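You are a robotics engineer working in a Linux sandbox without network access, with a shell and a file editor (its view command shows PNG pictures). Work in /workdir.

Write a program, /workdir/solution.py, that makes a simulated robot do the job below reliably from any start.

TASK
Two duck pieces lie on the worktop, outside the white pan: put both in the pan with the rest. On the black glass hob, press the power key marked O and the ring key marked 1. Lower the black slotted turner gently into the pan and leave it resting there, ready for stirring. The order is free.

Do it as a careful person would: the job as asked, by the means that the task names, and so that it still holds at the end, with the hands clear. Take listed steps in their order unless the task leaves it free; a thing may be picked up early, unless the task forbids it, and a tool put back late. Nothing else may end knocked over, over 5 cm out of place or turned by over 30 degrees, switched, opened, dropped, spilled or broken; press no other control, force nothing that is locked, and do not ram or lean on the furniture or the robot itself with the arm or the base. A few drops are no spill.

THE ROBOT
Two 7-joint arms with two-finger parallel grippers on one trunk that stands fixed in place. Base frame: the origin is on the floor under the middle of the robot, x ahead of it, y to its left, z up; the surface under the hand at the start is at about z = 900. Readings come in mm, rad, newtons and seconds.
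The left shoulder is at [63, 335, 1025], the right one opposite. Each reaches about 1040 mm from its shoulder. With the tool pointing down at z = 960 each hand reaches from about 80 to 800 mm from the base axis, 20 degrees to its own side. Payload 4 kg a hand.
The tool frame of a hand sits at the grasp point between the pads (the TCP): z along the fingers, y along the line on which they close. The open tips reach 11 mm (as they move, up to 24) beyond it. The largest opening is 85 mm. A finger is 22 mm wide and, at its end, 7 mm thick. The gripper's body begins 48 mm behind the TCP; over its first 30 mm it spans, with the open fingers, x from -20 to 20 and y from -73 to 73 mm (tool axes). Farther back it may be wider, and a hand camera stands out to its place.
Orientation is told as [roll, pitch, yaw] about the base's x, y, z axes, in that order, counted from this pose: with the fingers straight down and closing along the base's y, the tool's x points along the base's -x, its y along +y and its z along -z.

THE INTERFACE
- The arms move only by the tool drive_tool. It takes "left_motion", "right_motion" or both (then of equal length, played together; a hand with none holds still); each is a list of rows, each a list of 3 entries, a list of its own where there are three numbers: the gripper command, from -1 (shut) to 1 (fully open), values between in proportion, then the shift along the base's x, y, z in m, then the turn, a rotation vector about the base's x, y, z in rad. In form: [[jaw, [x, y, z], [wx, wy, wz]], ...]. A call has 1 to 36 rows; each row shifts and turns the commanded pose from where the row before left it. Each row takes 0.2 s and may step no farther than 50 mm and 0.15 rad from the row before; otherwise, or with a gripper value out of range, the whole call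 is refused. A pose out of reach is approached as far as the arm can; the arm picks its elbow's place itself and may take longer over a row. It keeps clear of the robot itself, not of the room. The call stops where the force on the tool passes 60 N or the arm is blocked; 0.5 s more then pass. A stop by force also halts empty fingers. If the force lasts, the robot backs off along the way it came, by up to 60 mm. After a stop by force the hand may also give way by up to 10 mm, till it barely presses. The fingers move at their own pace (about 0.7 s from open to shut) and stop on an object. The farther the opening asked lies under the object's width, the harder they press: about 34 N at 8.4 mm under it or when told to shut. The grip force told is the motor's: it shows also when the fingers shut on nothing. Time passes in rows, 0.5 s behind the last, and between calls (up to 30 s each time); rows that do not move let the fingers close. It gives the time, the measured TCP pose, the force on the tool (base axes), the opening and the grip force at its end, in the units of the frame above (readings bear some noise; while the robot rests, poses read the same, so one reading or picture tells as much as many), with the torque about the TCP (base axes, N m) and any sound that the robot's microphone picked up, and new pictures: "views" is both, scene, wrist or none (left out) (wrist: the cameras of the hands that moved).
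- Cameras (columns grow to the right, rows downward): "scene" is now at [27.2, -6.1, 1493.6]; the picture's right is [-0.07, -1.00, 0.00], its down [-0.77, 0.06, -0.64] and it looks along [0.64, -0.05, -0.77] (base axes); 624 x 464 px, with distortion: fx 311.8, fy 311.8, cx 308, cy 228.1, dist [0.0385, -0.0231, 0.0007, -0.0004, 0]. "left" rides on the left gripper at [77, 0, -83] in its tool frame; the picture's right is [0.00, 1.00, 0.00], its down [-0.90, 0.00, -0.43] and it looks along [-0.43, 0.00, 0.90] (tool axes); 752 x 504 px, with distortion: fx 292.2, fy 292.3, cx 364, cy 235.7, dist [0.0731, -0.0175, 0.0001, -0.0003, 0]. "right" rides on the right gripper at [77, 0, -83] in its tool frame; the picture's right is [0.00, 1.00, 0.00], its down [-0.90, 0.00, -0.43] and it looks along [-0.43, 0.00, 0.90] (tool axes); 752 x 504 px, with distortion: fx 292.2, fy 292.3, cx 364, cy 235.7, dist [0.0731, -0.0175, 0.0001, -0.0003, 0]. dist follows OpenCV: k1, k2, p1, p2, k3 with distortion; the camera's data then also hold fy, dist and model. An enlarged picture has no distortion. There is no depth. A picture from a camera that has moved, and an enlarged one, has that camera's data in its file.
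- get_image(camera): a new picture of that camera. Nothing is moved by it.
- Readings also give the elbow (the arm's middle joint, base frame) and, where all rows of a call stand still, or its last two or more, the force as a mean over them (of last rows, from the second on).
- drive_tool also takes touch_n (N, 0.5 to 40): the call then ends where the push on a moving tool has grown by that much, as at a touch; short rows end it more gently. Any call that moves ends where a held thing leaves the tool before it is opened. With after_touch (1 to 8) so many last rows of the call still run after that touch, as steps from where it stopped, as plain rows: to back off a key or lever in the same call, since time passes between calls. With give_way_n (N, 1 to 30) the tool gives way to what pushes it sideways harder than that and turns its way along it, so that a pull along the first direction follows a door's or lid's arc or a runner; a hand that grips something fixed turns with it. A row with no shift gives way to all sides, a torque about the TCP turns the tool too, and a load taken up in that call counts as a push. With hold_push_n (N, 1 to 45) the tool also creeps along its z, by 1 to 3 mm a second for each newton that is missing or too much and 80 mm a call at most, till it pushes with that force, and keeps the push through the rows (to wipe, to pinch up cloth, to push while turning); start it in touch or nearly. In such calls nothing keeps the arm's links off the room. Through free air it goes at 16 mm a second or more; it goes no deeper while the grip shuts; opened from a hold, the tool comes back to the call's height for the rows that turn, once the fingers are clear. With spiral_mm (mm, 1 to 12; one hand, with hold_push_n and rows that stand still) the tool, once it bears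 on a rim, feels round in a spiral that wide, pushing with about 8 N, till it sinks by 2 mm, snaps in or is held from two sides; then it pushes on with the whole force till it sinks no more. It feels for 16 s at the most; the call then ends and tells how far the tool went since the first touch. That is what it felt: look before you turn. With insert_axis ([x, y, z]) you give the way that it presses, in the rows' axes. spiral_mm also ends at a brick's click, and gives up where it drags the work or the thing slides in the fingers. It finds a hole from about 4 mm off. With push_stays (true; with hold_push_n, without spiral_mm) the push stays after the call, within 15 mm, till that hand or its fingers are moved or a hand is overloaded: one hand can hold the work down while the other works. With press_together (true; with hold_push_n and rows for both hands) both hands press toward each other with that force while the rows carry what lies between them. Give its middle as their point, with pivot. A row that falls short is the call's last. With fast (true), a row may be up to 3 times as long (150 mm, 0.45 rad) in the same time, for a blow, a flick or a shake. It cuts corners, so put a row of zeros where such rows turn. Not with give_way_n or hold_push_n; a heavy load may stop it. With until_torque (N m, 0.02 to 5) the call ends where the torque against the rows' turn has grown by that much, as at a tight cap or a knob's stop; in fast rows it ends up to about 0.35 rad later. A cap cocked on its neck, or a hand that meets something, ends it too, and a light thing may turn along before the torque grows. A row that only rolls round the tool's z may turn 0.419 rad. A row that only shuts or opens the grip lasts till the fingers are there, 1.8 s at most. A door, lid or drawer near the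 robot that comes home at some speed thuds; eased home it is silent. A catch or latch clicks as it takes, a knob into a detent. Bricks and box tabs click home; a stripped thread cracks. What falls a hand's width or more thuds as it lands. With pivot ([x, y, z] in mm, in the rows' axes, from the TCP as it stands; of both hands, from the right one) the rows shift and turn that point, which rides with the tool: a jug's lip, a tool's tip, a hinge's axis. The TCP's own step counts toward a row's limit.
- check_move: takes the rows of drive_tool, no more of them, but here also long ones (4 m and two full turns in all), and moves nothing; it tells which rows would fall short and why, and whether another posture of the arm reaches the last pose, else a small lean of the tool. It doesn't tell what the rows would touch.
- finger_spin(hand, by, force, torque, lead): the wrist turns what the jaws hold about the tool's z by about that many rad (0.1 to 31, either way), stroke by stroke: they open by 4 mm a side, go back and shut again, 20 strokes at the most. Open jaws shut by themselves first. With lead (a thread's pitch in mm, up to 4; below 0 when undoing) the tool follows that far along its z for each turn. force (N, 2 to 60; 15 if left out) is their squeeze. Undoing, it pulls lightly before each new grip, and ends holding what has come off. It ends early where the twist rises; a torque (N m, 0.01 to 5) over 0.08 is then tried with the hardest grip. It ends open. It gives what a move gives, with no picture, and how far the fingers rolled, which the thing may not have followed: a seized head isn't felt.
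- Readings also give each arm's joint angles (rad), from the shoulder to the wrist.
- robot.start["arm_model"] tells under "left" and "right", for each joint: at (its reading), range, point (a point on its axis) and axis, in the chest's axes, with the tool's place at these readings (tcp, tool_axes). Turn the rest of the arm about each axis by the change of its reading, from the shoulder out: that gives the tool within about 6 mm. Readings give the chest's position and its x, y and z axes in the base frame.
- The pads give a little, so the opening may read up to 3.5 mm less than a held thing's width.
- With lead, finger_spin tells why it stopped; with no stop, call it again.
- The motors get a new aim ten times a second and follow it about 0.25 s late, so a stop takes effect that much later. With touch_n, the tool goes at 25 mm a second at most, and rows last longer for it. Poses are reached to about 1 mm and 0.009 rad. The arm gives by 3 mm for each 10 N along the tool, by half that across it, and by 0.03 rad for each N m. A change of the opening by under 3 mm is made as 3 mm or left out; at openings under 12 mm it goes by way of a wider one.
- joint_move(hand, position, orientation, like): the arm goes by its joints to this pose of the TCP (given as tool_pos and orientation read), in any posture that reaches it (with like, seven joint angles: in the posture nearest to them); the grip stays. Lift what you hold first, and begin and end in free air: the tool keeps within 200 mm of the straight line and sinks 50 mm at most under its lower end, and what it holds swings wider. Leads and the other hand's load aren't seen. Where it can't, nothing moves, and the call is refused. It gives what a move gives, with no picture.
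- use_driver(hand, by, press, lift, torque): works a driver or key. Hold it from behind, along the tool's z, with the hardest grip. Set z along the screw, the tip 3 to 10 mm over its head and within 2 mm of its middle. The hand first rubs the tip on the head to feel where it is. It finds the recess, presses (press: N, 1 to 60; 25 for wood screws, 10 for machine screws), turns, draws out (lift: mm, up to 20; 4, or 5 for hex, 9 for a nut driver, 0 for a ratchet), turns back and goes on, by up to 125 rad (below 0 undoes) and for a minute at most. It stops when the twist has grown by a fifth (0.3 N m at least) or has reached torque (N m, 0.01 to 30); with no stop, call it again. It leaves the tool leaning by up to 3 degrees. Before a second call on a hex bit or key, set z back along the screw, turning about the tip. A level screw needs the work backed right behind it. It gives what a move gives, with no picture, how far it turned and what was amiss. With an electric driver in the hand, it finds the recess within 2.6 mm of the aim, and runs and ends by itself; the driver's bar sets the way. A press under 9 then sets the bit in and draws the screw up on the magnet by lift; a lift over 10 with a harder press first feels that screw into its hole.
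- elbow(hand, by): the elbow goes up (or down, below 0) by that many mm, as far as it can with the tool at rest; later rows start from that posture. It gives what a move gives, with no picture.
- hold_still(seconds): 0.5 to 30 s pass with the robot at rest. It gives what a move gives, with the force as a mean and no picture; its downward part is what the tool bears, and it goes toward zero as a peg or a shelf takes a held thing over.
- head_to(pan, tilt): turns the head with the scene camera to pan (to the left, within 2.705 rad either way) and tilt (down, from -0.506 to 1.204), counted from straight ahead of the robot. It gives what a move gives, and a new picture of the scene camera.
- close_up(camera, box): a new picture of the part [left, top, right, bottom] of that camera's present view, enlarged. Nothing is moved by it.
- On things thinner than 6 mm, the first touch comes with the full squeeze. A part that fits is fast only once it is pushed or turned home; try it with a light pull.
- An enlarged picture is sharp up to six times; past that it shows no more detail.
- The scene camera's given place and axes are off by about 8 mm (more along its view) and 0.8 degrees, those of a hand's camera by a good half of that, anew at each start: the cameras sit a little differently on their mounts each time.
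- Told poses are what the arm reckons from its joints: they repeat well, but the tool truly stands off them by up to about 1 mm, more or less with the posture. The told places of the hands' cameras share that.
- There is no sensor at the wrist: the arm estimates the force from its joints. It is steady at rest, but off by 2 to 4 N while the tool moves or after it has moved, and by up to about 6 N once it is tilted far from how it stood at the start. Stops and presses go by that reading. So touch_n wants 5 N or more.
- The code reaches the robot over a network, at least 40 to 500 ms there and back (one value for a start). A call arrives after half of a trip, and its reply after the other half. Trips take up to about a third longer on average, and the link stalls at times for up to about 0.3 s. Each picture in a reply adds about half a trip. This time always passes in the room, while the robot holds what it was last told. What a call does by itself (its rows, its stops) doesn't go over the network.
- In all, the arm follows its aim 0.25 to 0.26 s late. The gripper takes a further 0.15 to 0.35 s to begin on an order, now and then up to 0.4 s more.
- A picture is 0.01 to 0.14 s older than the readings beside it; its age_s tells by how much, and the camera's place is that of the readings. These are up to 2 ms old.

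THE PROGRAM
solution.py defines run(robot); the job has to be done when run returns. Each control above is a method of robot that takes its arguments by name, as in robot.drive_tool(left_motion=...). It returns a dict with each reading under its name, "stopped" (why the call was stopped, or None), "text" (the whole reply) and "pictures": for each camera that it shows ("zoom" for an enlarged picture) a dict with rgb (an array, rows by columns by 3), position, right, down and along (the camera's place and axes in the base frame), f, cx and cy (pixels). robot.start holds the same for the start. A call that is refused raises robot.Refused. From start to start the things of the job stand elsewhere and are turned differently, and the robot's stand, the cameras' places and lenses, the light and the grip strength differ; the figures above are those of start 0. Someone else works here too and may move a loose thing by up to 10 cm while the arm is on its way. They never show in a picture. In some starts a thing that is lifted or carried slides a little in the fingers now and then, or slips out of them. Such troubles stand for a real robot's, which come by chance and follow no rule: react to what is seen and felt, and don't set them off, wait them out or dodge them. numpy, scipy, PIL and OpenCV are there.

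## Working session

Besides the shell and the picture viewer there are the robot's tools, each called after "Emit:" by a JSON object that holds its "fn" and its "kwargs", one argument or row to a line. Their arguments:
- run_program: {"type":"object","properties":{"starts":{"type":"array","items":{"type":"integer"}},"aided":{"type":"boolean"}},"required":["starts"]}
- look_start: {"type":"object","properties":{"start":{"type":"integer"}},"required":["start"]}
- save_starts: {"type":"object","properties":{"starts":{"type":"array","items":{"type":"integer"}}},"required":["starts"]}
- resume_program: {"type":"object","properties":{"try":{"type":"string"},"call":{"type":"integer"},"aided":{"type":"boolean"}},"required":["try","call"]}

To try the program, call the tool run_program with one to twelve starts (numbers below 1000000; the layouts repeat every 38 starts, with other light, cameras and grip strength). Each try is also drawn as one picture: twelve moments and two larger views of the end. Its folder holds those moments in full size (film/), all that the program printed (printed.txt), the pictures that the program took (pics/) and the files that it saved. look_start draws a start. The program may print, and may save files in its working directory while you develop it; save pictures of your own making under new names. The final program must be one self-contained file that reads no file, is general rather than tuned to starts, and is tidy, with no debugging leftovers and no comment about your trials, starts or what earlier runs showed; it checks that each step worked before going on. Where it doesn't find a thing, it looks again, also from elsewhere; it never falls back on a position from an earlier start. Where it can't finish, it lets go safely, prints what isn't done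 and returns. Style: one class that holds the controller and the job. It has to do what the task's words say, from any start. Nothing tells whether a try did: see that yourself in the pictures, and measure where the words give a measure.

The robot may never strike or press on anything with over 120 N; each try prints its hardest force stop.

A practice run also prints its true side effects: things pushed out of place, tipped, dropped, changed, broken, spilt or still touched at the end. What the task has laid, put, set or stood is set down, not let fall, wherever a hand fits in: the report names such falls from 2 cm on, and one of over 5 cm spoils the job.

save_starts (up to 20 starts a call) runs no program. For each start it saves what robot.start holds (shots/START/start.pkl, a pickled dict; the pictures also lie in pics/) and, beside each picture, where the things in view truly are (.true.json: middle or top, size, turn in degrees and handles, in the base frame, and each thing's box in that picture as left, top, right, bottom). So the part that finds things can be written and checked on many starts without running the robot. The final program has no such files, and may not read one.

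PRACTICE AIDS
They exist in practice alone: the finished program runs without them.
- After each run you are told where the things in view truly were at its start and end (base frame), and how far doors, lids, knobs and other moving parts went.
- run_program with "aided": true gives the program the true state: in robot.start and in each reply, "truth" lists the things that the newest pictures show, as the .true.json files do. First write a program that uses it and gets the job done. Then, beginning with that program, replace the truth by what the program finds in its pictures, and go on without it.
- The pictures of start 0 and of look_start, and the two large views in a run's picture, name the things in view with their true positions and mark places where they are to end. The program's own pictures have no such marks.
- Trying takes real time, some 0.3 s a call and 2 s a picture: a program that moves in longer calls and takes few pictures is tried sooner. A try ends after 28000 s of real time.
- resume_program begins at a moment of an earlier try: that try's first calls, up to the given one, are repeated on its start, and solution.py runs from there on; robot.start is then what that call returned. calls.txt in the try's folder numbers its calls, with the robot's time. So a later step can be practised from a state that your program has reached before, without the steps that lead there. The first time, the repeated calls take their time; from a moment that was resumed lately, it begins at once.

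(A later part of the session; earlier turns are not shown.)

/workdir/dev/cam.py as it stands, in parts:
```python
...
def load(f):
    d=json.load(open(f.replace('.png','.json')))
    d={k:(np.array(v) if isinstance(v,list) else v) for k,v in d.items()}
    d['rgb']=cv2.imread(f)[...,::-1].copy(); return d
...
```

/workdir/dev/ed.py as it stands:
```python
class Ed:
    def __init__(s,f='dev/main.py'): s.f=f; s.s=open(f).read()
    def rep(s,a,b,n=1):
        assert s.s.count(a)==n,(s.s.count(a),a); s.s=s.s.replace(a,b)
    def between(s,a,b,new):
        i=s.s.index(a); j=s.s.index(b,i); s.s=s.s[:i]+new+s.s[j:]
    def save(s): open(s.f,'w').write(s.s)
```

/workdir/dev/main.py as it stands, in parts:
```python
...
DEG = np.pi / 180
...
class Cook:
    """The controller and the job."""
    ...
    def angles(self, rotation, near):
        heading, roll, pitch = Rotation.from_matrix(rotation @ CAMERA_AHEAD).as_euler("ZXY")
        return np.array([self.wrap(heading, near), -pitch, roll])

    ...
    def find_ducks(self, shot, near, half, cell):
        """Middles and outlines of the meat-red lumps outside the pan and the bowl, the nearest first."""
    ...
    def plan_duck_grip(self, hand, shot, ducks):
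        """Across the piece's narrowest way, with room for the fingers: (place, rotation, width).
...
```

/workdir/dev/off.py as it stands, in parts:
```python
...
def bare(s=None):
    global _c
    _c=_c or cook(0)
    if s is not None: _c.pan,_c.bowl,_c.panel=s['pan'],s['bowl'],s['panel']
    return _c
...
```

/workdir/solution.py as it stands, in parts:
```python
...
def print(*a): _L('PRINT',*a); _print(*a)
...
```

View /workdir/dev/v.png

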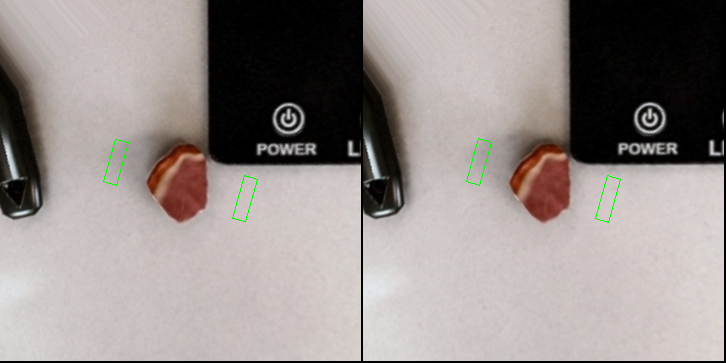

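```bash
cd /workdir; cp dev/main.py dev/main_v4.py; cat > dev/e7.py <<'E'
from ed import Ed
e=Ed()
e.rep('''        things = [offsets[seen & (grey < 0.3 * np.percentile(grey, 80)) & (np.linalg.norm(offsets, axis=2) > 26)]]
''','''        outside = Delaunay(1.15 * (outline - centre[:2])).find_simplex(offsets) < 0
        things = [offsets[seen & outside & (grey < 0.3 * np.percentile(grey, 80))]]
''')
e.rep("from scipy.spatial.transform import Rotation","from scipy.spatial import Delaunay\nfrom scipy.spatial.transform import Rotation")
e.rep("return score > 0.4 and inside[0]","return score > 0.35 and inside[0]")
e.save()
E
python3 dev/e7.py
cat > dev/t20.py <<'E'
from off import *
import importlib.util
sp=importlib.util.spec_from_file_location('old','dev/main_v4.py'); old=importlib.util.module_from_spec(sp); sp.loader.exec_module(old)
n=0
for d in sorted(glob.glob('runs/01[78]_start*')):
    S=pickle.load(open(d+'/shots.pkl','rb'))
    for s in S:
        if s['caller']!='pick_duck/look_down': continue
        s['rgb']=cv2.imdecode(s['rgb'],1)/s['white']; c=bare(s); c.failed_grips=[]
        D=c.find_ducks(s,s['gripper'][0],(160,160),1)
        if not D: print('none',d,s['id']); continue
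        a=old.Cook.plan_duck_grip(c,s['camera'],s,D); b=c.plan_duck_grip(s['camera'],s,D); n+=1
        if np.abs(a[1]-b[1]).max()>1e-6: print(d,s['id'],(c.angles(a[1],0)/DEG).round(),round(a[2]),'->',(c.angles(b[1],0)/DEG).round(),round(b[2]))
print(n)
E
python3 dev/t20.py; awk 'length>120{print FNR": "length}' dev/main.py
python3 - <<'E'
import ast,re
s=open('/workdir/dev/main.py').read(); t=ast.parse(s)
names=[n.name for n in ast.walk(t) if isinstance(n,ast.FunctionDef)]+[x.id for n in t.body if isinstance(n,ast.Assign) for x in n.targets]
print('unused:',[n for n in names if len(re.findall(r'\b'+n+r'\b',s))<2])
print(re.findall(r'.*(?:truth|debug|trial|open\().*',s))
E
cp dev/main.py solution.py; python3 -c "import solution"; wc -l solution.py
```

```text
runs/017_start54 9 [-45.  -0.   0.] 23 -> [-30.  -0.   0.] 23
runs/018_start47 4 [-21.  -0.   0.] 30 -> [-26.  -0.   0.] 30
runs/018_start47 7 [-16.  -0.   0.] 30 -> [-26.  -0.   0.] 30
runs/018_start58 4 [73. -0.  0.] 21 -> [68. -0.  0.] 21
46
unused: ['__init__']
[]
952 solution.py
```

Emit:
{"fn": "run_program", "kwargs": {
  "starts": [62,64,65,69,70,71,73,75,104,105,106,112]
}}

```text
start 62: the program ran to its end; ended at 231 s after 112 calls; force stops 0; side effects: none; picture: runs/019_start62/film.png
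truly, at the start (base frame, mm): duck piece middle [365.0, 250.0, 914.0], turned -66.0 degrees; shallow casserole pan middle [785.0, -108.0, 934.0], turned -90.0 degrees; duck piece middle [293.0, 42.0, 912.0], turned -141.0 degrees; hob power key middle [524.0, 10.0, 905.0], slid to -0.0 (shut 0.0, open 2.0); left zone key middle [524.0, -140.0, 905.0], slid to -0.0 (shut 0.0, open 2.0); slotted turner middle [577.0, 204.0, 916.0], turned -14.0 degrees; middle zone key middle [524.0, -195.0, 905.0], slid to -0.0 (shut 0.0, open 2.0); right zone key middle [524.0, -250.0, 905.0], slid to -0.0 (shut 0.0, open 2.0); plus key middle [524.0, -75.0, 905.0], slid to -0.0 (shut 0.0, open 2.0); minus key middle [524.0, -35.0, 905.0], slid to -0.0 (shut 0.0, open 2.0); duck piece middle [680.0, -134.0, 921.0], turned -90.0 degrees; spoon rest middle [643.0, -325.0, 915.0], turned -89.0 degrees; duck piece middle [695.0, -188.0, 921.0], turned -90.0 degrees; duck piece middle [705.0, -151.0, 923.0], turned -90.0 degrees; duck piece middle [701.0, -105.0, 919.0], turned -90.0 degrees; duck piece middle [719.0, -205.0, 924.0], turned -90.0 degrees
truly, at the end (base frame, mm): duck piece middle [792.0, -142.0, 931.0], turned -85.0 degrees; shallow casserole pan middle [785.0, -108.0, 934.0], turned -90.0 degrees; duck piece middle [760.0, -128.0, 922.0], turned 139.0 degrees; hob power key middle [524.0, 10.0, 905.0], slid to -0.0 (shut 0.0, open 2.0); left zone key middle [524.0, -140.0, 905.0], slid to -0.0 (shut 0.0, open 2.0); slotted turner middle [736.0, -115.0, 954.0], turned 20.0 degrees; measuring jug middle [600.0, 715.0, 972.0], turned -102.0 degrees; steel mixing bowl middle [615.0, 400.0, 950.0], turned -90.0 degrees; whisk middle [650.0, 570.0, 927.0], turned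 178.0 degrees; wire skimmer middle [676.0, -562.0, 916.0], turned -114.0 degrees; spoon rest middle [643.0, -325.0, 915.0], turned -89.0 degrees; kettle switch middle [739.0, 730.0, 938.0], turned to 0.0 degrees (shut 0.0, open 14.0); right zone key middle [524.0, -250.0, 905.0], slid to -0.0 (shut 0.0, open 2.0); trivet middle [600.0, -850.0, 909.0], turned -90.0 degrees; kettle lid middle [842.0, 689.0, 1115.0], turned to -0.0 degrees (shut 0.0, open 82.0); kettle middle [820.0, 671.0, 1014.0], turned -140.0 degrees
truly, parts that move: hob power key slides from 0 (shut) to 2 (open) mm: -0 at the start, -0 to 1.4 on the way, -0 at the end; left zone key slides from 0 (shut) to 2 (open) mm: -0 at the start, -0 to 1.4 on the way, -0 at the end; middle zone key slides from 0 (shut) to 2 (open) mm: -0 at the start, -0 to -0 on the way, -0 at the end; right zone key slides from 0 (shut) to 2 (open) mm: -0 at the start, -0 to -0 on the way, -0 at the end; plus key slides from 0 (shut) to 2 (open) mm: -0 at the start, -0 to -0 on the way, -0 at the end; minus key slides from 0 (shut) to 2 (open) mm: -0 at the start, -0 to -0 on the way, -0 at the end; kettle switch turns from 0 (shut) to 14 (open) degrees: 0 at the start, 0 to 0 on the way, 0 at the end; kettle lid turns from 0 (shut) to 82 (open) degrees: -0 at the start, -0 to -0 on the way, -0 at the end
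All done.

start 64: the program ran to its end; ended at 268 s after 130 calls; force stops 0; side effects: none; picture: runs/019_start64/film.png
truly, at the start (base frame, mm): duck piece middle [387.0, 4.0, 914.0], turned 104.0 degrees; shallow casserole pan middle [786.0, -108.0, 934.0], turned -90.0 degrees; duck piece middle [283.0, 28.0, 912.0], turned 111.0 degrees; hob power key middle [524.0, 10.0, 905.0], slid to -0.0 (shut 0.0, open 2.0); left zone key middle [524.0, -140.0, 905.0], slid to -0.0 (shut 0.0, open 2.0); slotted turner middle [529.0, 240.0, 916.0], turned -2.0 degrees; right zone key middle [524.0, -250.0, 905.0], slid to -0.0 (shut 0.0, open 2.0); middle zone key middle [524.0, -195.0, 905.0], slid to -0.0 (shut 0.0, open 2.0); plus key middle [524.0, -75.0, 905.0], slid to -0.0 (shut 0.0, open 2.0); minus key middle [524.0, -35.0, 905.0], slid to -0.0 (shut 0.0, open 2.0); spoon rest middle [643.0, -325.0, 915.0], turned -89.0 degrees; duck piece middle [680.0, -133.0, 921.0], turned -90.0 degrees; duck piece middle [695.0, -188.0, 921.0], turned -90.0 degrees; duck piece middle [705.0, -151.0, 923.0], turned -90.0 degrees; duck piece middle [719.0, -205.0, 924.0], turned -90.0 degrees; duck piece middle [701.0, -104.0, 919.0], turned -90.0 degrees
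truly, at the end (base frame, mm): duck piece middle [767.0, -145.0, 925.0], turned 44.0 degrees; shallow casserole pan middle [786.0, -108.0, 934.0], turned -90.0 degrees; duck piece middle [752.0, -115.0, 927.0], turned 67.0 degrees; hob power key middle [524.0, 10.0, 905.0], slid to -0.0 (shut 0.0, open 2.0); left zone key middle [524.0, -140.0, 905.0], slid to -0.0 (shut 0.0, open 2.0); slotted turner middle [647.0, -156.0, 968.0], turned 17.0 degrees; measuring jug middle [600.0, 715.0, 972.0], turned -102.0 degrees; steel mixing bowl middle [615.0, 400.0, 950.0], turned -90.0 degrees; whisk middle [650.0, 570.0, 927.0], turned 178.0 degrees; wire skimmer middle [677.0, -562.0, 916.0], turned -114.0 degrees; spoon rest middle [643.0, -325.0, 915.0], turned -89.0 degrees; right zone key middle [524.0, -250.0, 905.0], slid to -0.0 (shut 0.0, open 2.0); trivet middle [600.0, -850.0, 909.0], turned -90.0 degrees; kettle middle [820.0, 671.0, 1014.0], turned -140.0 degrees; top drawer unit drawer middle [540.0, 350.0, 777.0], slid to 0.0 (shut 0.0, open 635.0); top pan drawer unit pan drawer middle [539.0, -350.0, 776.0], slid to 0.0 (shut 0.0, open 635.0)
truly, parts that move: hob power key slides from 0 (shut) to 2 (open) mm: -0 at the start, -0 to 1.4 on the way, -0 at the end; left zone key slides from 0 (shut) to 2 (open) mm: -0 at the start, -0 to 1.4 on the way, -0 at the end; right zone key slides from 0 (shut) to 2 (open) mm: -0 at the start, -0 to -0 on the way, -0 at the end; middle zone key slides from 0 (shut) to 2 (open) mm: -0 at the start, -0 to -0 on the way, -0 at the end; plus key slides from 0 (shut) to 2 (open) mm: -0 at the start, -0 to -0 on the way, -0 at the end; minus key slides from 0 (shut) to 2 (open) mm: -0 at the start, -0 to -0 on the way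, -0 at the end; kettle switch turns from 0 (shut) to 14 (open) degrees: 0 at the start, 0 to 0 on the way, 0 at the end; kettle lid turns from 0 (shut) to 82 (open) degrees: -0 at the start, -0 to -0 on the way, -0 at the end
Not done: the turner laid in the pan

start 65: the program ran to its end; ended at 281 s after 129 calls; force stops 0; side effects: none; picture: runs/019_start65/film.png
truly, at the start (base frame, mm): duck piece middle [323.0, 80.0, 914.0], turned -31.0 degrees; shallow casserole pan middle [785.0, -158.0, 934.0], turned -90.0 degrees; duck piece middle [318.0, -281.0, 912.0], turned -14.0 degrees; hob power key middle [524.0, -40.0, 905.0], slid to -0.0 (shut 0.0, open 2.0); left zone key middle [524.0, -190.0, 905.0], slid to -0.0 (shut 0.0, open 2.0); slotted turner middle [679.0, 174.0, 916.0], turned -177.0 degrees; middle zone key middle [524.0, -245.0, 905.0], slid to -0.0 (shut 0.0, open 2.0); right zone key middle [524.0, -300.0, 905.0], slid to -0.0 (shut 0.0, open 2.0); plus key middle [524.0, -125.0, 905.0], slid to -0.0 (shut 0.0, open 2.0); minus key middle [524.0, -85.0, 905.0], slid to -0.0 (shut 0.0, open 2.0); duck piece middle [680.0, -184.0, 921.0], turned -90.0 degrees; spoon rest middle [643.0, -375.0, 915.0], turned -89.0 degrees; duck piece middle [695.0, -238.0, 921.0], turned -90.0 degrees; duck piece middle [705.0, -201.0, 923.0], turned -90.0 degrees; duck piece middle [701.0, -155.0, 919.0], turned -90.0 degrees; duck piece middle [719.0, -255.0, 924.0], turned -90.0 degrees
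truly, at the end (base frame, mm): duck piece middle [756.0, -182.0, 927.0], turned -61.0 degrees; shallow casserole pan middle [785.0, -158.0, 934.0], turned -90.0 degrees; duck piece middle [807.0, -187.0, 922.0], turned -71.0 degrees; hob power key middle [524.0, -40.0, 905.0], slid to -0.0 (shut 0.0, open 2.0); left zone key middle [524.0, -190.0, 905.0], slid to -0.0 (shut 0.0, open 2.0); slotted turner middle [737.0, -168.0, 955.0], turned 13.0 degrees; measuring jug middle [600.0, 665.0, 972.0], turned -102.0 degrees; wire skimmer middle [676.0, -612.0, 916.0], turned -114.0 degrees; whisk middle [650.0, 520.0, 927.0], turned 178.0 degrees; steel mixing bowl middle [615.0, 350.0, 950.0], turned -90.0 degrees; spoon rest middle [643.0, -375.0, 915.0], turned -89.0 degrees; right zone key middle [524.0, -300.0, 905.0], slid to -0.0 (shut 0.0, open 2.0); kettle switch middle [739.0, 680.0, 938.0], turned to 0.0 degrees (shut 0.0, open 14.0); kettle lid middle [842.0, 639.0, 1115.0], turned to -0.0 degrees (shut 0.0, open 82.0); middle zone key middle [524.0, -245.0, 905.0], slid to -0.0 (shut 0.0, open 2.0); kettle middle [820.0, 621.0, 1014.0], turned -140.0 degrees
truly, parts that move: hob power key slides from 0 (shut) to 2 (open) mm: -0 at the start, -0 to 0.9 on the way, -0 at the end; left zone key slides from 0 (shut) to 2 (open) mm: -0 at the start, -0 to 1.4 on the way, -0 at the end; middle zone key slides from 0 (shut) to 2 (open) mm: -0 at the start, -0 to -0 on the way, -0 at the end; right zone key slides from 0 (shut) to 2 (open) mm: -0 at the start, -0 to -0 on the way, -0 at the end; plus key slides from 0 (shut) to 2 (open) mm: -0 at the start, -0 to -0 on the way, -0 at the end; minus key slides from 0 (shut) to 2 (open) mm: -0 at the start, -0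 to -0 on the way, -0 at the end; kettle switch turns from 0 (shut) to 14 (open) degrees: 0 at the start, 0 to 0 on the way, 0 at the end; kettle lid turns from 0 (shut) to 82 (open) degrees: -0 at the start, -0 to -0 on the way, -0 at the end
All done.

start 69: the program ran to its end; ended at 256 s after 113 calls; force stops 0; side effects: none; picture: runs/019_start69/film.png
truly, at the start (base frame, mm): duck piece middle [469.0, -90.0, 914.0], turned -149.0 degrees; shallow casserole pan middle [785.0, -108.0, 934.0], turned -90.0 degrees; duck piece middle [308.0, 66.0, 912.0], turned 81.0 degrees; hob power key middle [524.0, 10.0, 905.0], slid to -0.0 (shut 0.0, open 2.0); left zone key middle [524.0, -140.0, 905.0], slid to -0.0 (shut 0.0, open 2.0); slotted turner middle [658.0, 217.0, 916.0], turned -2.0 degrees; middle zone key middle [524.0, -195.0, 905.0], slid to -0.0 (shut 0.0, open 2.0); right zone key middle [524.0, -250.0, 905.0], slid to -0.0 (shut 0.0, open 2.0); plus key middle [524.0, -75.0, 905.0], slid to -0.0 (shut 0.0, open 2.0); minus key middle [524.0, -35.0, 905.0], slid to -0.0 (shut 0.0, open 2.0); duck piece middle [680.0, -134.0, 921.0], turned -90.0 degrees; spoon rest middle [643.0, -325.0, 915.0], turned -89.0 degrees; duck piece middle [695.0, -188.0, 921.0], turned -90.0 degrees; duck piece middle [705.0, -151.0, 923.0], turned -90.0 degrees; duck piece middle [701.0, -105.0, 919.0], turned -90.0 degrees; duck piece middle [719.0, -205.0, 924.0], turned -90.0 degrees
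truly, at the end (base frame, mm): duck piece middle [756.0, -132.0, 927.0], turned -63.0 degrees; shallow casserole pan middle [785.0, -108.0, 934.0], turned -90.0 degrees; duck piece middle [759.0, -86.0, 923.0], turned 156.0 degrees; hob power key middle [524.0, 10.0, 905.0], slid to -0.0 (shut 0.0, open 2.0); left zone key middle [524.0, -140.0, 905.0], slid to -0.0 (shut 0.0, open 2.0); slotted turner middle [734.0, -116.0, 955.0], turned 21.0 degrees; measuring jug middle [600.0, 715.0, 972.0], turned -102.0 degrees; steel mixing bowl middle [615.0, 400.0, 950.0], turned -90.0 degrees; whisk middle [650.0, 570.0, 927.0], turned 178.0 degrees; wire skimmer middle [676.0, -562.0, 916.0], turned -114.0 degrees; spoon rest middle [643.0, -325.0, 915.0], turned -89.0 degrees; kettle switch middle [739.0, 730.0, 938.0], turned to 0.0 degrees (shut 0.0, open 14.0); right zone key middle [524.0, -250.0, 905.0], slid to -0.0 (shut 0.0, open 2.0); trivet middle [600.0, -850.0, 909.0], turned -90.0 degrees; kettle lid middle [842.0, 689.0, 1115.0], turned to -0.0 degrees (shut 0.0, open 82.0); kettle middle [820.0, 671.0, 1014.0], turned -140.0 degrees
truly, parts that move: hob power key slides from 0 (shut) to 2 (open) mm: -0 at the start, -0 to 1.4 on the way, -0 at the end; left zone key slides from 0 (shut) to 2 (open) mm: -0 at the start, -0 to 1.4 on the way, -0 at the end; middle zone key slides from 0 (shut) to 2 (open) mm: -0 at the start, -0 to -0 on the way, -0 at the end; right zone key slides from 0 (shut) to 2 (open) mm: -0 at the start, -0 to -0 on the way, -0 at the end; plus key slides from 0 (shut) to 2 (open) mm: -0 at the start, -0 to -0 on the way, -0 at the end; minus key slides from 0 (shut) to 2 (open) mm: -0 at the start, -0 to -0 on the way, -0 at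 the end; kettle switch turns from 0 (shut) to 14 (open) degrees: 0 at the start, 0 to 0 on the way, 0 at the end; kettle lid turns from 0 (shut) to 82 (open) degrees: -0 at the start, -0 to -0 on the way, -0 at the end
All done.

start 70: the program ran to its end; ended at 287 s after 147 calls; force stops 0; side effects: none; picture: runs/019_start70/film.png
truly, at the start (base frame, mm): duck piece middle [455.0, 57.0, 914.0], turned -77.0 degrees; shallow casserole pan middle [786.0, -208.0, 934.0], turned -90.0 degrees; duck piece middle [349.0, -247.0, 912.0], turned 36.0 degrees; hob power key middle [524.0, -90.0, 905.0], slid to -0.0 (shut 0.0, open 2.0); left zone key middle [524.0, -240.0, 905.0], slid to -0.0 (shut 0.0, open 2.0); slotted turner middle [690.0, 77.0, 916.0], turned 165.0 degrees; right zone key middle [524.0, -350.0, 905.0], slid to -0.0 (shut 0.0, open 2.0); middle zone key middle [524.0, -295.0, 905.0], slid to -0.0 (shut 0.0, open 2.0); plus key middle [524.0, -175.0, 905.0], slid to -0.0 (shut 0.0, open 2.0); spoon rest middle [643.0, -425.0, 915.0], turned -89.0 degrees; minus key middle [524.0, -135.0, 905.0], slid to -0.0 (shut 0.0, open 2.0); duck piece middle [695.0, -288.0, 921.0], turned -90.0 degrees; duck piece middle [680.0, -233.0, 921.0], turned -90.0 degrees; steel mixing bowl middle [615.0, 300.0, 950.0], turned -90.0 degrees; duck piece middle [719.0, -305.0, 924.0], turned -90.0 degrees; duck piece middle [705.0, -251.0, 923.0], turned -90.0 degrees
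truly, at the end (base frame, mm): duck piece middle [756.0, -241.0, 924.0], turned -134.0 degrees; shallow casserole pan middle [786.0, -208.0, 934.0], turned -90.0 degrees; duck piece middle [812.0, -242.0, 928.0], turned 44.0 degrees; left zone key middle [524.0, -240.0, 905.0], slid to -0.0 (shut 0.0, open 2.0); slotted turner middle [737.0, -214.0, 955.0], turned 10.0 degrees; measuring jug middle [600.0, 615.0, 972.0], turned -102.0 degrees; right zone key middle [524.0, -350.0, 905.0], slid to -0.0 (shut 0.0, open 2.0); wire skimmer middle [677.0, -662.0, 916.0], turned -114.0 degrees; whisk middle [650.0, 470.0, 927.0], turned 178.0 degrees; spoon rest middle [643.0, -425.0, 915.0], turned -89.0 degrees; kettle switch middle [739.0, 630.0, 938.0], turned to 0.0 degrees (shut 0.0, open 14.0); steel mixing bowl middle [615.0, 300.0, 950.0], turned -90.0 degrees; middle zone key middle [524.0, -295.0, 905.0], slid to -0.0 (shut 0.0, open 2.0); kettle lid middle [841.0, 589.0, 1115.0], turned to -0.0 degrees (shut 0.0, open 82.0); top pan drawer unit pan drawer middle [539.0, -450.0, 776.0], slid to 0.0 (shut 0.0, open 635.0); kettle middle [820.0, 571.0, 1014.0], turned -140.0 degrees
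truly, parts that move: hob power key slides from 0 (shut) to 2 (open) mm: -0 at the start, -0 to 1.5 on the way, -0 at the end; left zone key slides from 0 (shut) to 2 (open) mm: -0 at the start, -0 to 1.5 on the way, -0 at the end; right zone key slides from 0 (shut) to 2 (open) mm: -0 at the start, -0 to -0 on the way, -0 at the end; middle zone key slides from 0 (shut) to 2 (open) mm: -0 at the start, -0 to -0 on the way, -0 at the end; plus key slides from 0 (shut) to 2 (open) mm: -0 at the start, -0 to -0 on the way, -0 at the end; minus key slides from 0 (shut) to 2 (open) mm: -0 at the start, -0 to -0 on the way, -0 at the end; kettle switch turns from 0 (shut) to 14 (open) degrees: 0 at the start, 0 to 0 on the way, 0 at the end; kettle lid turns from 0 (shut) to 82 (open) degrees: -0 at the start, -0 to -0 on the way, -0 at the end
Duck piece: it slipped out of the fingers
All done.

start 71: the program ran to its end; ended at 203 s after 107 calls; force stops 0; side effects: none; picture: runs/019_start71/film.png
truly, at the start (base frame, mm): duck piece middle [325.0, -125.0, 914.0], turned -138.0 degrees; shallow casserole pan middle [785.0, -158.0, 934.0], turned -90.0 degrees; duck piece middle [414.0, 3.0, 912.0], turned 44.0 degrees; hob power key middle [524.0, -40.0, 905.0], slid to -0.0 (shut 0.0, open 2.0); left zone key middle [524.0, -190.0, 905.0], slid to -0.0 (shut 0.0, open 2.0); slotted turner middle [643.0, 89.0, 916.0], turned -5.0 degrees; middle zone key middle [524.0, -245.0, 905.0], slid to -0.0 (shut 0.0, open 2.0); right zone key middle [524.0, -300.0, 905.0], slid to -0.0 (shut 0.0, open 2.0); plus key middle [524.0, -125.0, 905.0], slid to -0.0 (shut 0.0, open 2.0); minus key middle [524.0, -85.0, 905.0], slid to -0.0 (shut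 0.0, open 2.0); spoon rest middle [643.0, -375.0, 915.0], turned -89.0 degrees; duck piece middle [680.0, -184.0, 921.0], turned -90.0 degrees; duck piece middle [695.0, -238.0, 921.0], turned -90.0 degrees; steel mixing bowl middle [615.0, 350.0, 950.0], turned -90.0 degrees; duck piece middle [705.0, -201.0, 923.0], turned -90.0 degrees; duck piece middle [719.0, -255.0, 924.0], turned -90.0 degrees
truly, at the end (base frame, mm): duck piece middle [757.0, -187.0, 924.0], turned -146.0 degrees; shallow casserole pan middle [785.0, -158.0, 934.0], turned -90.0 degrees; duck piece middle [798.0, -202.0, 928.0], turned 70.0 degrees; hob power key middle [524.0, -40.0, 905.0], slid to -0.0 (shut 0.0, open 2.0); left zone key middle [524.0, -190.0, 905.0], slid to -0.0 (shut 0.0, open 2.0); slotted turner middle [736.0, -167.0, 955.0], turned 14.0 degrees; measuring jug middle [600.0, 665.0, 972.0], turned -102.0 degrees; wire skimmer middle [676.0, -612.0, 916.0], turned -114.0 degrees; whisk middle [650.0, 520.0, 927.0], turned 178.0 degrees; steel mixing bowl middle [615.0, 350.0, 950.0], turned -90.0 degrees; spoon rest middle [643.0, -375.0, 915.0], turned -89.0 degrees; right zone key middle [524.0, -300.0, 905.0], slid to -0.0 (shut 0.0, open 2.0); kettle switch middle [739.0, 680.0, 938.0], turned to 0.0 degrees (shut 0.0, open 14.0); kettle lid middle [842.0, 639.0, 1115.0], turned to -0.0 degrees (shut 0.0, open 82.0); middle zone key middle [524.0, -245.0, 905.0], slid to -0.0 (shut 0.0, open 2.0); kettle middle [820.0, 621.0, 1014.0], turned -140.0 degrees
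truly, parts that move: hob power key slides from 0 (shut) to 2 (open) mm: -0 at the start, -0 to 1.2 on the way, -0 at the end; left zone key slides from 0 (shut) to 2 (open) mm: -0 at the start, -0 to 1.5 on the way, -0 at the end; middle zone key slides from 0 (shut) to 2 (open) mm: -0 at the start, -0 to -0 on the way, -0 at the end; right zone key slides from 0 (shut) to 2 (open) mm: -0 at the start, -0 to -0 on the way, -0 at the end; plus key slides from 0 (shut) to 2 (open) mm: -0 at the start, -0 to -0 on the way, -0 at the end; minus key slides from 0 (shut) to 2 (open) mm: -0 at the start, -0 to -0 on the way, -0 at the end; kettle switch turns from 0 (shut) to 14 (open) degrees: 0 at the start, 0 to 0 on the way, 0 at the end; kettle lid turns from 0 (shut) to 82 (open) degrees: -0 at the start, -0 to -0 on the way, -0 at the end
All done.

start 73: the program ran to its end; ended at 253 s after 108 calls; force stops 0; side effects: none; picture: runs/019_start73/film.png
truly, at the start (base frame, mm): duck piece middle [374.0, 269.0, 914.0], turned -78.0 degrees; shallow casserole pan middle [785.0, -158.0, 934.0], turned -90.0 degrees; duck piece middle [280.0, 63.0, 912.0], turned 36.0 degrees; hob power key middle [524.0, -40.0, 905.0], slid to -0.0 (shut 0.0, open 2.0); left zone key middle [524.0, -190.0, 905.0], slid to -0.0 (shut 0.0, open 2.0); slotted turner middle [658.0, 167.0, 916.0], turned -2.0 degrees; plus key middle [524.0, -125.0, 905.0], slid to -0.0 (shut 0.0, open 2.0); minus key middle [524.0, -85.0, 905.0], slid to -0.0 (shut 0.0, open 2.0); middle zone key middle [524.0, -245.0, 905.0], slid to -0.0 (shut 0.0, open 2.0); right zone key middle [524.0, -300.0, 905.0], slid to -0.0 (shut 0.0, open 2.0); duck piece middle [680.0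, -184.0, 921.0], turned -90.0 degrees; duck piece middle [684.0, -94.0, 924.0], turned -90.0 degrees; duck piece middle [701.0, -155.0, 919.0], turned -90.0 degrees; steel mixing bowl middle [615.0, 350.0, 950.0], turned -90.0 degrees; duck piece middle [706.0, -91.0, 920.0], turned -90.0 degrees; duck piece middle [695.0, -238.0, 921.0], turned -90.0 degrees
truly, at the end (base frame, mm): duck piece middle [802.0, -188.0, 925.0], turned -130.0 degrees; shallow casserole pan middle [785.0, -158.0, 934.0], turned -90.0 degrees; hob power key middle [524.0, -40.0, 905.0], slid to -0.0 (shut 0.0, open 2.0); left zone key middle [524.0, -190.0, 905.0], slid to -0.0 (shut 0.0, open 2.0); slotted turner middle [741.0, -169.0, 954.0], turned 14.0 degrees; measuring jug middle [600.0, 665.0, 972.0], turned -102.0 degrees; wire skimmer middle [676.0, -612.0, 916.0], turned -114.0 degrees; whisk middle [650.0, 520.0, 927.0], turned 178.0 degrees; steel mixing bowl middle [615.0, 350.0, 950.0], turned -90.0 degrees; spoon rest middle [643.0, -375.0, 915.0], turned -89.0 degrees; right zone key middle [524.0, -300.0, 905.0], slid to -0.0 (shut 0.0, open 2.0); kettle switch middle [739.0, 680.0, 938.0], turned to 0.0 degrees (shut 0.0, open 14.0); kettle lid middle [842.0, 639.0, 1115.0], turned to -0.0 degrees (shut 0.0, open 82.0); middle zone key middle [524.0, -245.0, 905.0], slid to -0.0 (shut 0.0, open 2.0); kettle middle [820.0, 621.0, 1014.0], turned -140.0 degrees; top pan drawer unit pan drawer middle [539.0, -400.0, 776.0], slid to 0.0 (shut 0.0, open 635.0)
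truly, parts that move: hob power key slides from 0 (shut) to 2 (open) mm: -0 at the start, -0 to 1.4 on the way, -0 at the end; left zone key slides from 0 (shut) to 2 (open) mm: -0 at the start, -0 to 1.4 on the way, -0 at the end; plus key slides from 0 (shut) to 2 (open) mm: -0 at the start, -0 to -0 on the way, -0 at the end; minus key slides from 0 (shut) to 2 (open) mm: -0 at the start, -0 to -0 on the way, -0 at the end; middle zone key slides from 0 (shut) to 2 (open) mm: -0 at the start, -0 to -0 on the way, -0 at the end; right zone key slides from 0 (shut) to 2 (open) mm: -0 at the start, -0 to -0 on the way, -0 at the end; kettle switch turns from 0 (shut) to 14 (open) degrees: 0 at the start, 0 to 0 on the way, 0 at the end; kettle lid turns from 0 (shut) to 82 (open) degrees: -0 at the start, -0 to -0 on the way, -0 at the end
All done.

start 75: the program ran to its end; ended at 266 s after 130 calls; force stops 0; side effects: none; picture: runs/019_start75/film.png
truly, at the start (base frame, mm): duck piece middle [450.0, 276.0, 914.0], turned -36.0 degrees; shallow casserole pan middle [786.0, -108.0, 934.0], turned -90.0 degrees; duck piece middle [420.0, 62.0, 912.0], turned 4.0 degrees; hob power key middle [524.0, 10.0, 905.0], slid to -0.0 (shut 0.0, open 2.0); left zone key middle [524.0, -140.0, 905.0], slid to -0.0 (shut 0.0, open 2.0); slotted turner middle [658.0, 217.0, 916.0], turned -2.0 degrees; plus key middle [524.0, -75.0, 905.0], slid to -0.0 (shut 0.0, open 2.0); steel mixing bowl middle [615.0, 400.0, 950.0], turned -90.0 degrees; minus key middle [524.0, -35.0, 905.0], slid to -0.0 (shut 0.0, open 2.0); middle zone key middle [524.0, -195.0, 905.0], slid to -0.0 (shut 0.0, open 2.0); right zone key middle [524.0, -250.0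, 905.0], slid to -0.0 (shut 0.0, open 2.0); top drawer unit drawer middle [540.0, 350.0, 777.0], slid to 0.0 (shut 0.0, open 635.0); duck piece middle [680.0, -133.0, 921.0], turned -90.0 degrees; duck piece middle [684.0, -43.0, 924.0], turned -90.0 degrees; duck piece middle [701.0, -104.0, 919.0], turned -90.0 degrees; duck piece middle [695.0, -188.0, 921.0], turned -90.0 degrees
truly, at the end (base frame, mm): duck piece middle [801.0, -138.0, 925.0], turned -126.0 degrees; shallow casserole pan middle [786.0, -108.0, 934.0], turned -90.0 degrees; duck piece middle [754.0, -138.0, 922.0], turned -108.0 degrees; hob power key middle [524.0, 10.0, 905.0], slid to -0.0 (shut 0.0, open 2.0); left zone key middle [524.0, -140.0, 905.0], slid to -0.0 (shut 0.0, open 2.0); slotted turner middle [735.0, -124.0, 955.0], turned 16.0 degrees; measuring jug middle [600.0, 715.0, 972.0], turned -102.0 degrees; steel mixing bowl middle [615.0, 400.0, 950.0], turned -90.0 degrees; whisk middle [650.0, 570.0, 927.0], turned 178.0 degrees; wire skimmer middle [677.0, -562.0, 916.0], turned -114.0 degrees; spoon rest middle [643.0, -325.0, 915.0], turned -89.0 degrees; kettle switch middle [739.0, 730.0, 938.0], turned to 0.0 degrees (shut 0.0, open 14.0); right zone key middle [524.0, -250.0, 905.0], slid to -0.0 (shut 0.0, open 2.0); trivet middle [600.0, -850.0, 909.0], turned -90.0 degrees; kettle lid middle [841.0, 689.0, 1115.0], turned to -0.0 degrees (shut 0.0, open 82.0); kettle middle [820.0, 671.0, 1014.0], turned -140.0 degrees
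truly, parts that move: hob power key slides from 0 (shut) to 2 (open) mm: -0 at the start, -0 to 1.5 on the way, -0 at the end; left zone key slides from 0 (shut) to 2 (open) mm: -0 at the start, -0 to 1.4 on the way, -0 at the end; plus key slides from 0 (shut) to 2 (open) mm: -0 at the start, -0 to -0 on the way, -0 at the end; minus key slides from 0 (shut) to 2 (open) mm: -0 at the start, -0 to -0 on the way, -0 at the end; middle zone key slides from 0 (shut) to 2 (open) mm: -0 at the start, -0 to -0 on the way, -0 at the end; right zone key slides from 0 (shut) to 2 (open) mm: -0 at the start, -0 to -0 on the way, -0 at the end; top drawer unit drawer slides from 0 (shut) to 635 (open) mm: 0 at the start, 0 to 0 on the way, 0 at the end; kettle switch turns from 0 (shut) to 14 (open) degrees: 0 at the start, 0 to 0 on the way, 0 at the end
Duck piece: it slipped out of the fingers
All done.

start 104: the program ran to its end; ended at 259 s after 111 calls; force stops 0; side effects: none; picture: runs/019_start104/film.png
truly, at the start (base frame, mm): duck piece middle [367.0, 22.0, 914.0], turned -44.0 degrees; shallow casserole pan middle [785.0, -208.0, 934.0], turned -90.0 degrees; duck piece middle [268.0, -183.0, 912.0], turned -69.0 degrees; hob power key middle [524.0, -90.0, 905.0], slid to -0.0 (shut 0.0, open 2.0); left zone key middle [524.0, -240.0, 905.0], slid to -0.0 (shut 0.0, open 2.0); slotted turner middle [688.0, 123.0, 916.0], turned -2.0 degrees; middle zone key middle [524.0, -295.0, 905.0], slid to -0.0 (shut 0.0, open 2.0); right zone key middle [524.0, -350.0, 905.0], slid to -0.0 (shut 0.0, open 2.0); plus key middle [524.0, -175.0, 905.0], slid to -0.0 (shut 0.0, open 2.0); minus key middle [524.0, -135.0, 905.0], slid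 to -0.0 (shut 0.0, open 2.0); duck piece middle [680.0, -234.0, 921.0], turned -90.0 degrees; duck piece middle [695.0, -288.0, 921.0], turned -90.0 degrees; spoon rest middle [643.0, -425.0, 915.0], turned -89.0 degrees; duck piece middle [701.0, -205.0, 919.0], turned -90.0 degrees; duck piece middle [705.0, -251.0, 923.0], turned -90.0 degrees; duck piece middle [684.0, -144.0, 924.0], turned -90.0 degrees
truly, at the end (base frame, mm): duck piece middle [750.0, -257.0, 933.0], turned -147.0 degrees; shallow casserole pan middle [785.0, -208.0, 934.0], turned -90.0 degrees; duck piece middle [806.0, -242.0, 922.0], turned -40.0 degrees; hob power key middle [524.0, -90.0, 905.0], slid to -0.0 (shut 0.0, open 2.0); left zone key middle [524.0, -240.0, 905.0], slid to -0.0 (shut 0.0, open 2.0); slotted turner middle [740.0, -216.0, 954.0], turned 12.0 degrees; measuring jug middle [600.0, 615.0, 972.0], turned -102.0 degrees; right zone key middle [524.0, -350.0, 905.0], slid to -0.0 (shut 0.0, open 2.0); wire skimmer middle [676.0, -662.0, 916.0], turned -114.0 degrees; whisk middle [650.0, 470.0, 927.0], turned 178.0 degrees; spoon rest middle [643.0, -425.0, 915.0], turned -89.0 degrees; kettle switch middle [739.0, 630.0, 938.0], turned to 0.0 degrees (shut 0.0, open 14.0); steel mixing bowl middle [615.0, 300.0, 950.0], turned -90.0 degrees; middle zone key middle [524.0, -295.0, 905.0], slid to -0.0 (shut 0.0, open 2.0); kettle lid middle [842.0, 589.0, 1115.0], turned to -0.0 degrees (shut 0.0, open 82.0); top pan drawer unit pan drawer middle [539.0, -450.0, 776.0], slid to 0.0 (shut 0.0, open 635.0)
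truly, parts that move: hob power key slides from 0 (shut) to 2 (open) mm: -0 at the start, -0 to 1.4 on the way, -0 at the end; left zone key slides from 0 (shut) to 2 (open) mm: -0 at the start, -0 to 1.4 on the way, -0 at the end; middle zone key slides from 0 (shut) to 2 (open) mm: -0 at the start, -0 to -0 on the way, -0 at the end; right zone key slides from 0 (shut) to 2 (open) mm: -0 at the start, -0 to -0 on the way, -0 at the end; plus key slides from 0 (shut) to 2 (open) mm: -0 at the start, -0 to -0 on the way, -0 at the end; minus key slides from 0 (shut) to 2 (open) mm: -0 at the start, -0 to -0 on the way, -0 at the end; kettle switch turns from 0 (shut) to 14 (open) degrees: 0 at the start, 0 to 0 on the way, 0 at the end; kettle lid turns from 0 (shut) to 82 (open) degrees: -0 at the start, -0 to -0 on the way, -0 at the end
All done.

start 105: the program ran to its end; ended at 233 s after 114 calls; force stops 0; side effects: duck piece was let fall 5 cm into its place; picture: runs/019_start105/film.png
truly, at the start (base frame, mm): duck piece middle [283.0, 111.0, 914.0], turned 101.0 degrees; shallow casserole pan middle [785.0, -158.0, 934.0], turned -90.0 degrees; duck piece middle [286.0, -57.0, 912.0], turned -156.0 degrees; hob power key middle [524.0, -40.0, 905.0], slid to -0.0 (shut 0.0, open 2.0); left zone key middle [524.0, -190.0, 905.0], slid to -0.0 (shut 0.0, open 2.0); slotted turner middle [687.0, 186.0, 916.0], turned 5.0 degrees; plus key middle [524.0, -125.0, 905.0], slid to -0.0 (shut 0.0, open 2.0); middle zone key middle [524.0, -245.0, 905.0], slid to -0.0 (shut 0.0, open 2.0); minus key middle [524.0, -85.0, 905.0], slid to -0.0 (shut 0.0, open 2.0); right zone key middle [524.0, -300.0, 905.0], slid to -0.0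 (shut 0.0, open 2.0); duck piece middle [680.0, -184.0, 921.0], turned -90.0 degrees; duck piece middle [684.0, -94.0, 924.0], turned -90.0 degrees; duck piece middle [695.0, -238.0, 921.0], turned -90.0 degrees; duck piece middle [701.0, -155.0, 919.0], turned -90.0 degrees; duck piece middle [705.0, -201.0, 923.0], turned -90.0 degrees; duck piece middle [706.0, -91.0, 920.0], turned -90.0 degrees
truly, at the end (base frame, mm): duck piece middle [868.0, -216.0, 918.0], turned 137.0 degrees; shallow casserole pan middle [785.0, -158.0, 934.0], turned -90.0 degrees; hob power key middle [524.0, -40.0, 905.0], slid to -0.0 (shut 0.0, open 2.0); left zone key middle [524.0, -190.0, 905.0], slid to -0.0 (shut 0.0, open 2.0); slotted turner middle [738.0, -171.0, 954.0], turned 15.0 degrees; measuring jug middle [600.0, 665.0, 972.0], turned -102.0 degrees; wire skimmer middle [676.0, -612.0, 916.0], turned -114.0 degrees; whisk middle [650.0, 520.0, 927.0], turned 178.0 degrees; steel mixing bowl middle [615.0, 350.0, 950.0], turned -90.0 degrees; spoon rest middle [643.0, -375.0, 915.0], turned -89.0 degrees; right zone key middle [524.0, -300.0, 905.0], slid to -0.0 (shut 0.0, open 2.0); kettle switch middle [739.0, 680.0, 938.0], turned to 0.0 degrees (shut 0.0, open 14.0); kettle lid middle [842.0, 639.0, 1115.0], turned to -0.0 degrees (shut 0.0, open 82.0); middle zone key middle [524.0, -245.0, 905.0], slid to -0.0 (shut 0.0, open 2.0); kettle middle [820.0, 621.0, 1014.0], turned -140.0 degrees; top pan drawer unit pan drawer middle [539.0, -400.0, 776.0], slid to 0.0 (shut 0.0, open 635.0)
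truly, parts that move: hob power key slides from 0 (shut) to 2 (open) mm: -0 at the start, -0 to 1.2 on the way, -0 at the end; left zone key slides from 0 (shut) to 2 (open) mm: -0 at the start, -0 to 1.4 on the way, -0 at the end; plus key slides from 0 (shut) to 2 (open) mm: -0 at the start, -0 to -0 on the way, -0 at the end; middle zone key slides from 0 (shut) to 2 (open) mm: -0 at the start, -0 to -0 on the way, -0 at the end; minus key slides from 0 (shut) to 2 (open) mm: -0 at the start, -0 to -0 on the way, -0 at the end; right zone key slides from 0 (shut) to 2 (open) mm: -0 at the start, -0 to -0 on the way, -0 at the end; kettle switch turns from 0 (shut) to 14 (open) degrees: 0 at the start, 0 to 0 on the way, 0 at the end; kettle lid turns from 0 (shut) to 82 (open) degrees: -0 at the start, -0 to -0 on the way, -0 at the end
All done.

start 106: the program ran to its end; ended at 302 s after 149 calls; force stops 0; side effects: none; picture: runs/019_start106/film.png
truly, at the start (base frame, mm): duck piece middle [367.0, -180.0, 914.0], turned 124.0 degrees; shallow casserole pan middle [835.0, -158.0, 934.0], turned -90.0 degrees; duck piece middle [362.0, -274.0, 912.0], turned -40.0 degrees; hob power key middle [574.0, -40.0, 905.0], slid to -0.0 (shut 0.0, open 2.0); left zone key middle [574.0, -190.0, 905.0], slid to -0.0 (shut 0.0, open 2.0); slotted turner middle [627.0, 189.0, 916.0], turned -177.0 degrees; right zone key middle [574.0, -300.0, 905.0], slid to -0.0 (shut 0.0, open 2.0); middle zone key middle [574.0, -245.0, 905.0], slid to -0.0 (shut 0.0, open 2.0); plus key middle [574.0, -125.0, 905.0], slid to -0.0 (shut 0.0, open 2.0); minus key middle [574.0, -85.0, 905.0], slid to -0.0 (shut 0.0, open 2.0); spoon rest middle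 [693.0, -375.0, 915.0], turned -89.0 degrees; steel mixing bowl middle [665.0, 350.0, 950.0], turned -90.0 degrees
truly, at the end (base frame, mm): duck piece middle [834.0, -191.0, 917.0], turned -44.0 degrees; shallow casserole pan middle [835.0, -158.0, 934.0], turned -90.0 degrees; duck piece middle [798.0, -198.0, 928.0], turned -114.0 degrees; hob power key middle [574.0, -40.0, 905.0], slid to -0.0 (shut 0.0, open 2.0); left zone key middle [574.0, -190.0, 905.0], slid to -0.0 (shut 0.0, open 2.0); slotted turner middle [792.0, -167.0, 954.0], turned 12.0 degrees; measuring jug middle [650.0, 665.0, 972.0], turned -102.0 degrees; steel mixing bowl middle [665.0, 350.0, 950.0], turned -90.0 degrees; wire skimmer middle [726.0, -612.0, 916.0], turned -114.0 degrees; whisk middle [700.0, 520.0, 927.0], turned 178.0 degrees; right zone key middle [574.0, -300.0, 905.0], slid to -0.0 (shut 0.0, open 2.0); spoon rest middle [693.0, -375.0, 915.0], turned -89.0 degrees; kettle switch middle [789.0, 680.0, 938.0], turned to 0.0 degrees (shut 0.0, open 14.0); middle zone key middle [574.0, -245.0, 905.0], slid to -0.0 (shut 0.0, open 2.0); top pan drawer unit pan drawer middle [589.0, -400.0, 776.0], slid to 0.0 (shut 0.0, open 635.0)
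truly, parts that move: hob power key slides from 0 (shut) to 2 (open) mm: -0 at the start, -0 to 1.2 on the way, -0 at the end; left zone key slides from 0 (shut) to 2 (open) mm: -0 at the start, -0 to 1.5 on the way, -0 at the end; right zone key slides from 0 (shut) to 2 (open) mm: -0 at the start, -0 to -0 on the way, -0 at the end; middle zone key slides from 0 (shut) to 2 (open) mm: -0 at the start, -0 to -0 on the way, -0 at the end; plus key slides from 0 (shut) to 2 (open) mm: -0 at the start, -0 to -0 on the way, -0 at the end; minus key slides from 0 (shut) to 2 (open) mm: -0 at the start, -0 to -0 on the way, -0 at the end; kettle switch turns from 0 (shut) to 14 (open) degrees: 0 at the start, 0 to 0 on the way, 0 at the end; top pan drawer unit pan drawer slides from 0 (shut) to 635 (open) mm: 0 at the start, 0 to 0 on the way, 0 at the end
Duck piece: it slipped out of the fingers
All done.

start 112: the program ran to its end; ended at 271 s after 130 calls; force stops 0; side effects: none; picture: runs/019_start112/film.png
truly, at the start (base frame, mm): duck piece middle [375.0, 220.0, 914.0], turned -175.0 degrees; shallow casserole pan middle [785.0, -208.0, 934.0], turned -90.0 degrees; duck piece middle [429.0, -203.0, 912.0], turned -47.0 degrees; hob power key middle [524.0, -90.0, 905.0], slid to -0.0 (shut 0.0, open 2.0); left zone key middle [524.0, -240.0, 905.0], slid to -0.0 (shut 0.0, open 2.0); slotted turner middle [746.0, 40.0, 916.0], turned 177.0 degrees; minus key middle [524.0, -135.0, 905.0], slid to -0.0 (shut 0.0, open 2.0); plus key middle [524.0, -175.0, 905.0], slid to -0.0 (shut 0.0, open 2.0); middle zone key middle [524.0, -295.0, 905.0], slid to -0.0 (shut 0.0, open 2.0); right zone key middle [524.0, -350.0, 905.0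], slid to -0.0 (shut 0.0, open 2.0); steel mixing bowl middle [615.0, 300.0, 950.0], turned -90.0 degrees
truly, at the end (base frame, mm): duck piece middle [809.0, -234.0, 925.0], turned -108.0 degrees; shallow casserole pan middle [785.0, -208.0, 934.0], turned -90.0 degrees; duck piece middle [755.0, -228.0, 922.0], turned -118.0 degrees; hob power key middle [524.0, -90.0, 905.0], slid to -0.0 (shut 0.0, open 2.0); left zone key middle [524.0, -240.0, 905.0], slid to -0.0 (shut 0.0, open 2.0); slotted turner middle [734.0, -204.0, 954.0], turned 14.0 degrees; measuring jug middle [600.0, 615.0, 972.0], turned -102.0 degrees; right zone key middle [524.0, -350.0, 905.0], slid to -0.0 (shut 0.0, open 2.0); wire skimmer middle [676.0, -662.0, 916.0], turned -114.0 degrees; whisk middle [650.0, 470.0, 927.0], turned 178.0 degrees; spoon rest middle [643.0, -425.0, 915.0], turned -89.0 degrees; kettle switch middle [739.0, 630.0, 938.0], turned to 0.0 degrees (shut 0.0, open 14.0); steel mixing bowl middle [615.0, 300.0, 950.0], turned -90.0 degrees; middle zone key middle [524.0, -295.0, 905.0], slid to -0.0 (shut 0.0, open 2.0); kettle lid middle [842.0, 589.0, 1115.0], turned to -0.0 degrees (shut 0.0, open 82.0); top pan drawer unit pan drawer middle [539.0, -450.0, 776.0], slid to 0.0 (shut 0.0, open 635.0)
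truly, parts that move: hob power key slides from 0 (shut) to 2 (open) mm: -0 at the start, -0 to 1.3 on the way, -0 at the end; left zone key slides from 0 (shut) to 2 (open) mm: -0 at the start, -0 to 1.4 on the way, -0 at the end; minus key slides from 0 (shut) to 2 (open) mm: -0 at the start, -0 to -0 on the way, -0 at the end; plus key slides from 0 (shut) to 2 (open) mm: -0 at the start, -0 to -0 on the way, -0 at the end; middle zone key slides from 0 (shut) to 2 (open) mm: -0 at the start, -0 to -0 on the way, -0 at the end; right zone key slides from 0 (shut) to 2 (open) mm: -0 at the start, -0 to -0 on the way, -0 at the end; kettle switch turns from 0 (shut) to 14 (open) degrees: 0 at the start, 0 to 0 on the way, 0 at the end; kettle lid turns from 0 (shut) to 82 (open) degrees: -0 at the start, -0 to -0 on the way, -0 at the end
All done.
```

```bash
cd /workdir; ls runs/019_start64 runs/019_start64/pics | head -70 | tr '\n' ' '; echo; sed -n 1,3p runs/019_start64/calls.txt | cut -c1-300; echo ...; sed -n 88,125p runs/019_start64/calls.txt | cut -c1-170
```

```text
runs/019_start64: calls.txt film film.png pics printed.txt solution.py  runs/019_start64/pics: 000_left.json 000_left.png 000_right.json 000_right.png 000_scene.json 000_scene.png 005_scene.json 005_scene.png 006_scene.json 006_scene.png 008_left.json 008_left.png 012_right.json 012_right.png 016_scene.json 016_scene.png 018_right.json 018_right.png 021_right.json 021_right.png 040_right.json 040_right.png 051_right.json 051_right.png 055_scene.json 055_scene.png 057_right.json 057_right.png 060_right.json 060_right.png 078_right.json 078_right.png 088_right.json 088_right.png 091_scene.json 091_scene.png 092_scene.json 092_scene.png 094_right.json 094_right.png 097_right.json 097_right.png 107_right.json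 107_right.png 116_right.json 116_right.png 120_scene.json 120_scene.png 121_scene.json 121_scene.png 122_scene.json 122_scene.png 123_scene.json 123_scene.png 124_scene.json 124_scene.png 126_left.json 126_left.png 130_right.json 130_right.png 133_right.json 
1 6.2 s joint_move
2 12.5 s joint_move
3 13.7 s head_to
...
88 186.6 s drive_tool
89 187.9 s drive_tool
90 190.0 s drive_tool
91 191.7 s drive_tool
92 191.8 s get_image
93 196.2 s drive_tool
94 199.0 s joint_move
95 199.2 s get_image
96 202.2 s head_to
97 202.5 s get_image
98 205.8 s head_to
99 206.1 s get_image
100 210.9 s drive_tool
101 211.1 s get_image
102 213.8 s joint_move
103 218.5 s drive_tool
104 218.7 s get_image
105 221.4 s joint_move
106 226.7 s drive_tool
107 226.8 s get_image
108 230.9 s drive_tool
109 231.2 s get_image
110 232.2 s close_up
111 234.8 s drive_tool
112 236.8 s drive_tool
113 240.5 s drive_tool
114 241.8 s drive_tool
115 243.5 s drive_tool
116 245.0 s drive_tool
117 246.9 s drive_tool
118 247.1 s get_image
119 248.2 s close_up
120 250.4 s drive_tool
121 252.6 s drive_tool
122 256.1 s drive_tool
123 257.4 s drive_tool
124 259.1 s drive_tool
125 260.6 s drive_tool
```

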